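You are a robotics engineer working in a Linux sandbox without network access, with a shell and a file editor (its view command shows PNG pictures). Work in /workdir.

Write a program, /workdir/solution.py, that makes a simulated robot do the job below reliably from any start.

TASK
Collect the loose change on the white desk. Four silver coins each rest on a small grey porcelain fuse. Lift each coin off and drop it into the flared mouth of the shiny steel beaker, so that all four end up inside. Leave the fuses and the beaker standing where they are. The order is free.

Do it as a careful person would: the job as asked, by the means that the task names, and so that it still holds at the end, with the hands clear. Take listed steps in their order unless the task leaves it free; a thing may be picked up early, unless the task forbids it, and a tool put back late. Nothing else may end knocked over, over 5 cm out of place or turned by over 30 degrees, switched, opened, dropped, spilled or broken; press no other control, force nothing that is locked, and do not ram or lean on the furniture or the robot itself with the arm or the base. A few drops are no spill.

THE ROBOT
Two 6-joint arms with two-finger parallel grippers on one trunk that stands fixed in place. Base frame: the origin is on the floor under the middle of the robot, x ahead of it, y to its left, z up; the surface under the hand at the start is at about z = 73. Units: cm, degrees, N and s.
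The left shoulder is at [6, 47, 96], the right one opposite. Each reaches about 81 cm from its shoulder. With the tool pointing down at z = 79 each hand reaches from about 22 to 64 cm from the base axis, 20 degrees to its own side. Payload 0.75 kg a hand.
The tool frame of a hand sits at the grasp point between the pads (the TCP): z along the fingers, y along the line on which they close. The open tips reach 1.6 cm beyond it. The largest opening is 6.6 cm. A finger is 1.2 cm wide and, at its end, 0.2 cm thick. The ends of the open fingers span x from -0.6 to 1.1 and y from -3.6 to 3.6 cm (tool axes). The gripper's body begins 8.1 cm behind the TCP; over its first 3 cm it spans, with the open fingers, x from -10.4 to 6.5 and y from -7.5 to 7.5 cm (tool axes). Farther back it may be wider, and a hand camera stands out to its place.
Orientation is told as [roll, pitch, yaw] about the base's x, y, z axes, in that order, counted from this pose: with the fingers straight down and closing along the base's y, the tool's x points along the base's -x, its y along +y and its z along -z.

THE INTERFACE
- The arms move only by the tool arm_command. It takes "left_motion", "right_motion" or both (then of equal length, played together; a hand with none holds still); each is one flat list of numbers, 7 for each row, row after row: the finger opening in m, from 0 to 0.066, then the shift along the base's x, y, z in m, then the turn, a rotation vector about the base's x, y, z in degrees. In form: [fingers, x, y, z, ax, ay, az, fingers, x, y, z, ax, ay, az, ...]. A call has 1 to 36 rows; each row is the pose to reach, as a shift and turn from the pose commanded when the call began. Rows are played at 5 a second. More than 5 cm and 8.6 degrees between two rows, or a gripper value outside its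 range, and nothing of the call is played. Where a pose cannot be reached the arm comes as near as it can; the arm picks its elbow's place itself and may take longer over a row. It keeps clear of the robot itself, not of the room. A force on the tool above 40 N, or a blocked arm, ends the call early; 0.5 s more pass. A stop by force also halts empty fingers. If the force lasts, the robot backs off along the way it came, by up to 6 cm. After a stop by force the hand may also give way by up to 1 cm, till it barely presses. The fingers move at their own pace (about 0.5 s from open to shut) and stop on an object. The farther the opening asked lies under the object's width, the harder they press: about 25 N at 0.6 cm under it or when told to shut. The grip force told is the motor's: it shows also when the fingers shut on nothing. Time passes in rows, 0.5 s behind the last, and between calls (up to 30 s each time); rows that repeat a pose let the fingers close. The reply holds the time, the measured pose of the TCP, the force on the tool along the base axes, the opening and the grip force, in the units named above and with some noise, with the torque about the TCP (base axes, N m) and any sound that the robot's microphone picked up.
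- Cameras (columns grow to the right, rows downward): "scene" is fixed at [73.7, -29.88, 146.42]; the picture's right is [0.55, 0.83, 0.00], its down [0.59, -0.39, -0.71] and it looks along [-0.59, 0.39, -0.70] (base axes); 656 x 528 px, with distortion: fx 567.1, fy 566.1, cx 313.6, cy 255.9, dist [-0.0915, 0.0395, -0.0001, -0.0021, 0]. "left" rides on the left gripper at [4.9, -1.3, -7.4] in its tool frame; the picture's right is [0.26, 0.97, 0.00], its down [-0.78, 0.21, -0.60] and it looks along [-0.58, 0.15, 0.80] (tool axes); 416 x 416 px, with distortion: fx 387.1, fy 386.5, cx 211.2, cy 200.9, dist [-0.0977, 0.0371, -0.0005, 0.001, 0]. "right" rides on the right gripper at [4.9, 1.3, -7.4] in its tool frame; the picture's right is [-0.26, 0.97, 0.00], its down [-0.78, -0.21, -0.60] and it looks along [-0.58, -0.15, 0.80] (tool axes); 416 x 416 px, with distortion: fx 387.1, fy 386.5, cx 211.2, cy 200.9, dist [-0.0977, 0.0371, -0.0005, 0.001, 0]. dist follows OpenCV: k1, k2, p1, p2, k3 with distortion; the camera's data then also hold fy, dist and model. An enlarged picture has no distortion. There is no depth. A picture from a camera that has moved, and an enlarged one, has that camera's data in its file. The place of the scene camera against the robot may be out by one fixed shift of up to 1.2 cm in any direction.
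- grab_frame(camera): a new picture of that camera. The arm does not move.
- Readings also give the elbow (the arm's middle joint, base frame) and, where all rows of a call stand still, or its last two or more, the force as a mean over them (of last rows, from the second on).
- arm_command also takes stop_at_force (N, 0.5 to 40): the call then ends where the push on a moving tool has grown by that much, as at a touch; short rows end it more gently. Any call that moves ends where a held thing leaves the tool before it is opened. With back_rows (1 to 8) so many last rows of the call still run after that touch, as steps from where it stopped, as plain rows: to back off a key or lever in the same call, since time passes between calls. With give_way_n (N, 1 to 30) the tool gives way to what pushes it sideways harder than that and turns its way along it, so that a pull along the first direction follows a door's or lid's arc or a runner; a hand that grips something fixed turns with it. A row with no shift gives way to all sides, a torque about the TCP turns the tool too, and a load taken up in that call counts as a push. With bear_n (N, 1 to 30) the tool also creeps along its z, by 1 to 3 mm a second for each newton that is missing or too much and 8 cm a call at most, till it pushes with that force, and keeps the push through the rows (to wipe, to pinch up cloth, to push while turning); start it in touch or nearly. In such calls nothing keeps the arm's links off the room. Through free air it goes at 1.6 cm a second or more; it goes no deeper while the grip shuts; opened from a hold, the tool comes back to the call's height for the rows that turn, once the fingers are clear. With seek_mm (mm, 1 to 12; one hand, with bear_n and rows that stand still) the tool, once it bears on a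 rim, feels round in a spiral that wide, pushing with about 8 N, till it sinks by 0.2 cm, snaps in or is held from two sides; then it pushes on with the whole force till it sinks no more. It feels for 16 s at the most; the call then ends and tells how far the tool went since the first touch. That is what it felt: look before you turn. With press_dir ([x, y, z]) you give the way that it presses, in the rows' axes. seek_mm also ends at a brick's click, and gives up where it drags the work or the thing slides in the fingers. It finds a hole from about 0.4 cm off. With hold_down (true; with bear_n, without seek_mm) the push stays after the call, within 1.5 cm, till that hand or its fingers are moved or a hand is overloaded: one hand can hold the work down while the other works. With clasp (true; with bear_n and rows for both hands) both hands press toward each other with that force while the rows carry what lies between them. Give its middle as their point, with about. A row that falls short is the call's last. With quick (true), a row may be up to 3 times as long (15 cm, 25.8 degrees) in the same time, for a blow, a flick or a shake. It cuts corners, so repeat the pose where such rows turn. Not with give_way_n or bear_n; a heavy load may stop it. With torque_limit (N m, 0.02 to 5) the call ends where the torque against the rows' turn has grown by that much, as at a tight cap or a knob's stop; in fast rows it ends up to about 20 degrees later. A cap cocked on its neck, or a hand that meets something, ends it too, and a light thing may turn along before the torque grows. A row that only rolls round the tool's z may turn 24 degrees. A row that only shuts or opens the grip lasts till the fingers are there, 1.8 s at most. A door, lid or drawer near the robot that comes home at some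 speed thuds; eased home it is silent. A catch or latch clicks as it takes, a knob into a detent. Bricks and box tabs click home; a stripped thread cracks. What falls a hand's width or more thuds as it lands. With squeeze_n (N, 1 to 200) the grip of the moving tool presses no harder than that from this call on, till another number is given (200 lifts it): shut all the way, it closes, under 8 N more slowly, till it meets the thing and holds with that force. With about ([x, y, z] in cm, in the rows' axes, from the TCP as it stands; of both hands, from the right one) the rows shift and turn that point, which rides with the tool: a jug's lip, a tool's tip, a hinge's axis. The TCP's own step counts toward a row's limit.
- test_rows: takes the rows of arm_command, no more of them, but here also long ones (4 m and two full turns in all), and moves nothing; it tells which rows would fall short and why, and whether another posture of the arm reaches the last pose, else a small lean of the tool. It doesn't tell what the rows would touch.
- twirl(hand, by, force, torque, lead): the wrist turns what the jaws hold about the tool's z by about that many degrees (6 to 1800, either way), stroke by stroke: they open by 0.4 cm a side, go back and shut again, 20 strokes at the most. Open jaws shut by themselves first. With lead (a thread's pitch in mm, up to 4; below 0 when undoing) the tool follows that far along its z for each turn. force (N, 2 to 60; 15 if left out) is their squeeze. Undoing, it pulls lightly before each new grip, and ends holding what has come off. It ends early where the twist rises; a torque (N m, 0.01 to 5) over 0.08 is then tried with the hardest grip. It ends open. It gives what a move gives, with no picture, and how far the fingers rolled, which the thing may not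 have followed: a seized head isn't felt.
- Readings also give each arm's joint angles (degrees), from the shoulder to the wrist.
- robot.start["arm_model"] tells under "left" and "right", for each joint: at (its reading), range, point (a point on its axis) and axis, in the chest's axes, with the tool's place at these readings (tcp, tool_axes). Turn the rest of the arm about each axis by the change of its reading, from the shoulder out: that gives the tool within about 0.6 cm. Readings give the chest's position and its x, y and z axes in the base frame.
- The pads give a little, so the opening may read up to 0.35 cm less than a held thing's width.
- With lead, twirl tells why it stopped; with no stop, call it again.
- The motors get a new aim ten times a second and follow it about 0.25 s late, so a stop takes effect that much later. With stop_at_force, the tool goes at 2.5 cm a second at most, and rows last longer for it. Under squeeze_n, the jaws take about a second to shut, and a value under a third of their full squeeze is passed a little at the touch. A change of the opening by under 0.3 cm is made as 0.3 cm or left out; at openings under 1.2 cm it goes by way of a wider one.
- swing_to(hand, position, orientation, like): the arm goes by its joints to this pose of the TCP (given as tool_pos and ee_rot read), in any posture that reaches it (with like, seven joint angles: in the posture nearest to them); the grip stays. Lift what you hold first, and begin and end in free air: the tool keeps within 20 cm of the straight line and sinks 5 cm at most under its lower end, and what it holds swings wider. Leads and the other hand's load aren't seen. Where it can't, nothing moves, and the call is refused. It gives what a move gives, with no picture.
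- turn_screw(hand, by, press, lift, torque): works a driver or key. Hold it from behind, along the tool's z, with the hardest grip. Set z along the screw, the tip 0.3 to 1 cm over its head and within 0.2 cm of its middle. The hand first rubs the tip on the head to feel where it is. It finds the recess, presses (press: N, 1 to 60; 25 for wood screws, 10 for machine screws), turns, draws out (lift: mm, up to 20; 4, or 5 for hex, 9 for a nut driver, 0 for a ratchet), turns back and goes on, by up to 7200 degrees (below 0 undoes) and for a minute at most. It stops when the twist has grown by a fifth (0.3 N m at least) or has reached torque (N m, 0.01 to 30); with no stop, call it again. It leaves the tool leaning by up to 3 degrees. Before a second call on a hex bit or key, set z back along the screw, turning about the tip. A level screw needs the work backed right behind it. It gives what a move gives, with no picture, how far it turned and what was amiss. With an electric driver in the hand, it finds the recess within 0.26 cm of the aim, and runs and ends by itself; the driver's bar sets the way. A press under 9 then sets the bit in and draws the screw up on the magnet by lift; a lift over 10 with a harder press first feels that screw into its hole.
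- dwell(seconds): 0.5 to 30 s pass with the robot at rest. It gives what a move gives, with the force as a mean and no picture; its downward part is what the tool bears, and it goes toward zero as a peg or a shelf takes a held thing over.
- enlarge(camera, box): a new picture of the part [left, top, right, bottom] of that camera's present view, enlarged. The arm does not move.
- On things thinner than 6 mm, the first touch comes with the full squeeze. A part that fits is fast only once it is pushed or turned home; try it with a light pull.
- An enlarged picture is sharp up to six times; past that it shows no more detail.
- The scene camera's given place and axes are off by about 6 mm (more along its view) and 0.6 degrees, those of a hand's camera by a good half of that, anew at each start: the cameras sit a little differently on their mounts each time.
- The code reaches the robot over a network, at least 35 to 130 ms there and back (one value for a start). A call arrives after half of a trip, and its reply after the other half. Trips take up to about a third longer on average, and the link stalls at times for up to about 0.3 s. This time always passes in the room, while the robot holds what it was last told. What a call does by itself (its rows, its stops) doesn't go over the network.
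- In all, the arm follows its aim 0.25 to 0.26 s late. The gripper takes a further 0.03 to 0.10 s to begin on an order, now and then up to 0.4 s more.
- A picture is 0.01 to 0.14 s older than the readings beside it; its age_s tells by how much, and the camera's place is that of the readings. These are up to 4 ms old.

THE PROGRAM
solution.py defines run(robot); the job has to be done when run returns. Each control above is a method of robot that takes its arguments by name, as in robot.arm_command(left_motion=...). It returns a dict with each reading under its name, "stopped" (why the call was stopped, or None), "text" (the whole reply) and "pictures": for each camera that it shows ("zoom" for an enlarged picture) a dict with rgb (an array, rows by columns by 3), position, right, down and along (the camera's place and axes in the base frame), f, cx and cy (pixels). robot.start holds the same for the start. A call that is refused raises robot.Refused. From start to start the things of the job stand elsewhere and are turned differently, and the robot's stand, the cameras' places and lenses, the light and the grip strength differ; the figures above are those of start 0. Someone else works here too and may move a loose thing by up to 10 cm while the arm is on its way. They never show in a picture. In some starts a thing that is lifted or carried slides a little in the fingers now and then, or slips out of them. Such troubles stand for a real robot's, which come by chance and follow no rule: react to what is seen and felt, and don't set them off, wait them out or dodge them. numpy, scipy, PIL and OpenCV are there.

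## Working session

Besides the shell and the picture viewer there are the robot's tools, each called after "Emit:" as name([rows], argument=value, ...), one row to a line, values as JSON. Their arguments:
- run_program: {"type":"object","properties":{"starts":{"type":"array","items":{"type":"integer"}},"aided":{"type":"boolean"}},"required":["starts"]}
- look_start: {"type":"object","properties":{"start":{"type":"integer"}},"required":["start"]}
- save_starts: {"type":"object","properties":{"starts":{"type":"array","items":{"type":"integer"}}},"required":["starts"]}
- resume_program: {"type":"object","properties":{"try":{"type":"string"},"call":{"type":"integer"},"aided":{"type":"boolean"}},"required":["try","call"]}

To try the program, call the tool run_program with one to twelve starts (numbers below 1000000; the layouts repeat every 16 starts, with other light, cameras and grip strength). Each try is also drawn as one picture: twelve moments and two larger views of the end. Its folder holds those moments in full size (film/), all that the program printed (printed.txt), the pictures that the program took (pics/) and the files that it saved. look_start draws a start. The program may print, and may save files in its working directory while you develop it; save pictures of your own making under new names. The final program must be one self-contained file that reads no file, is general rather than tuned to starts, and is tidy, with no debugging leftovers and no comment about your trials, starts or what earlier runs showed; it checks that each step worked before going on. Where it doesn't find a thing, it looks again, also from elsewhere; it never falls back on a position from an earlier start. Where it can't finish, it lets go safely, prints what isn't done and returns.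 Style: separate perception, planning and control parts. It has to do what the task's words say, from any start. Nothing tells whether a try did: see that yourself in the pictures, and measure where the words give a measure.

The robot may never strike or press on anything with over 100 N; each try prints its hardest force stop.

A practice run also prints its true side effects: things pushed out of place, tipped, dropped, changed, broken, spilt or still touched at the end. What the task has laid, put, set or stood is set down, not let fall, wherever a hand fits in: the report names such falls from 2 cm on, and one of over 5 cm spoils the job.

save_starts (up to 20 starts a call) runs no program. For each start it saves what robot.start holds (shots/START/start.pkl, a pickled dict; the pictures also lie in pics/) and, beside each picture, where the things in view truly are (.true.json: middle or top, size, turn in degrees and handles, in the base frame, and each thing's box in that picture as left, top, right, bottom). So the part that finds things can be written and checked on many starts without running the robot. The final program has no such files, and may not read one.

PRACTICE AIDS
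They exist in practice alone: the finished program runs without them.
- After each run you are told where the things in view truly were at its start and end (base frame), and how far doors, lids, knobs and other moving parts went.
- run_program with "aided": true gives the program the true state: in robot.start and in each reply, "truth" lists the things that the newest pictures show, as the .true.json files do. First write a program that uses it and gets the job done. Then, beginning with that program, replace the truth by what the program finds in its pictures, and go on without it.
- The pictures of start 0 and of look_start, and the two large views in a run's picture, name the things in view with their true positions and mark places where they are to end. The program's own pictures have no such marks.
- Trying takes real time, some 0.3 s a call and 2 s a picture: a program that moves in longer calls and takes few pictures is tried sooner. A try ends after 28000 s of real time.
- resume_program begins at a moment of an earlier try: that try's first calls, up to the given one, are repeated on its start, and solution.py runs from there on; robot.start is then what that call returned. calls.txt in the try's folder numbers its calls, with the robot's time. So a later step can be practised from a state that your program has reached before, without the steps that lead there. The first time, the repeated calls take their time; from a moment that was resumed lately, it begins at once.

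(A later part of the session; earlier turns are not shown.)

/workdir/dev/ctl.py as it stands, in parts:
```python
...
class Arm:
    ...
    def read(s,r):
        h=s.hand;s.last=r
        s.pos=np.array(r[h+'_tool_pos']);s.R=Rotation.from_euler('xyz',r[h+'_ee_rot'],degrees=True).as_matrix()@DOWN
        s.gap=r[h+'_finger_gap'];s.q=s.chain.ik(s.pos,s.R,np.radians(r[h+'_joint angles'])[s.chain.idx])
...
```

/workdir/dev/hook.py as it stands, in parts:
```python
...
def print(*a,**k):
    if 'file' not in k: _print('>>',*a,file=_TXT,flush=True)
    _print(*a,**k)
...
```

View /workdir/runs/015_start640008/film.png

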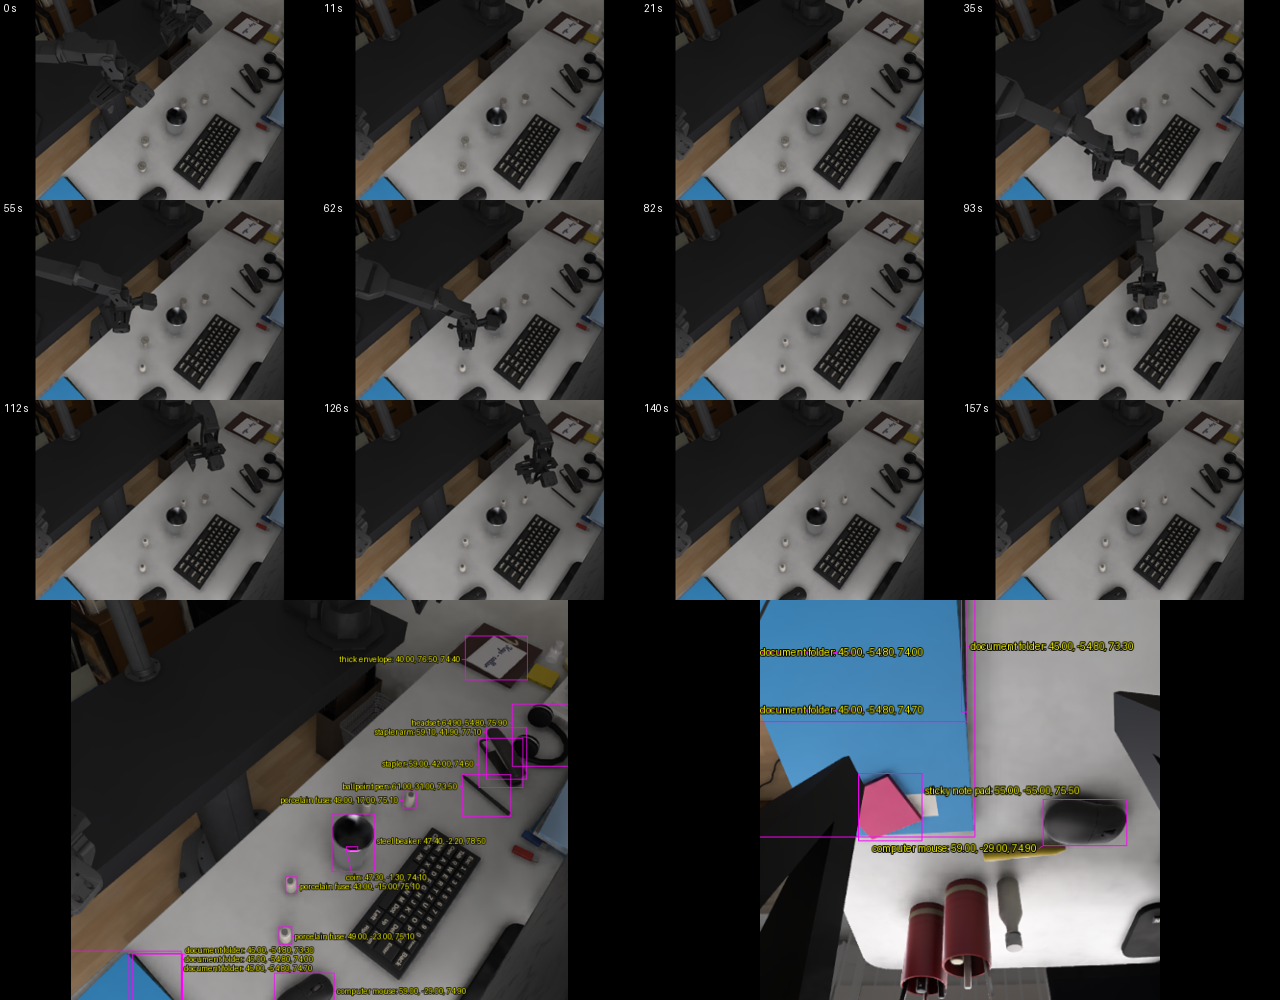

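View /workdir/runs/015_start16126/film.png

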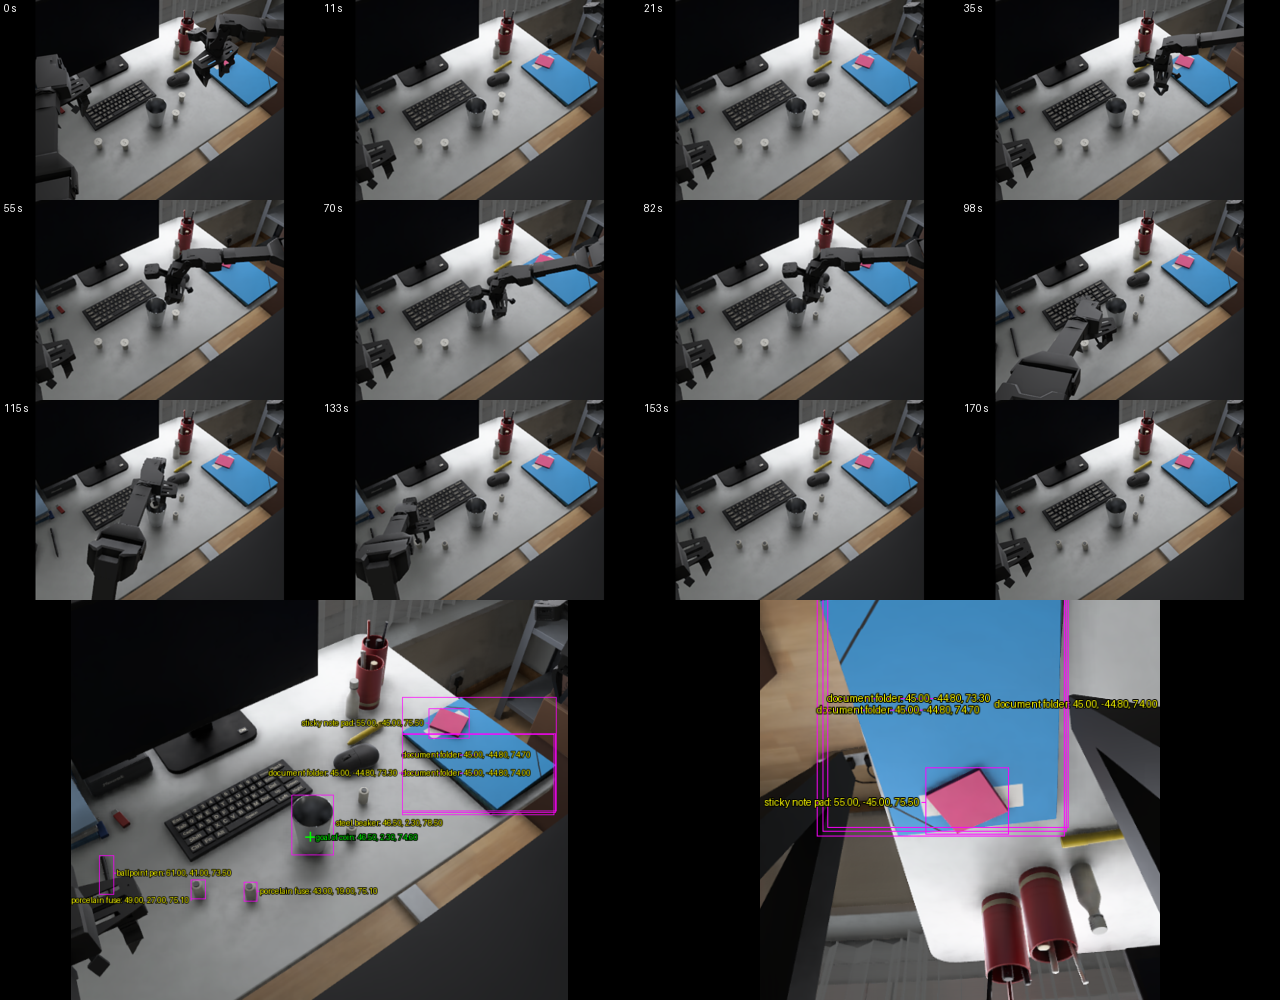

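```bash
cd /workdir; cmp solution.py runs/015_start900007/solution.py && cmp solution.py runs/014_start2000/solution.py && echo same; cat runs/014_*/printed.txt runs/015_*/printed.txt | sort | uniq -c; echo "leftovers:"; grep -n '_LOG\|FAULT\|open(\|pickle\|truth\|imwrite\|sleep' solution.py; python3 - <<'EOF'
import ast,re
s=open('solution.py').read();t=ast.parse(s)
names=set()
for n in ast.walk(t):
    if isinstance(n,(ast.FunctionDef,ast.ClassDef)): names.add(n.name)
for n in t.body:
    if isinstance(n,ast.Assign): names|={x.id for x in n.targets if isinstance(x,ast.Name)}
    if isinstance(n,(ast.Import,ast.ImportFrom)): names|={a.asname or a.name for a in n.names}
print('unused:',[n for n in names if len(re.findall(r'\b'+n+r'\b',s))<2])
EOF
```

```text
same
     24 Done: the coins are in the beaker.
leftovers:
unused: []
```

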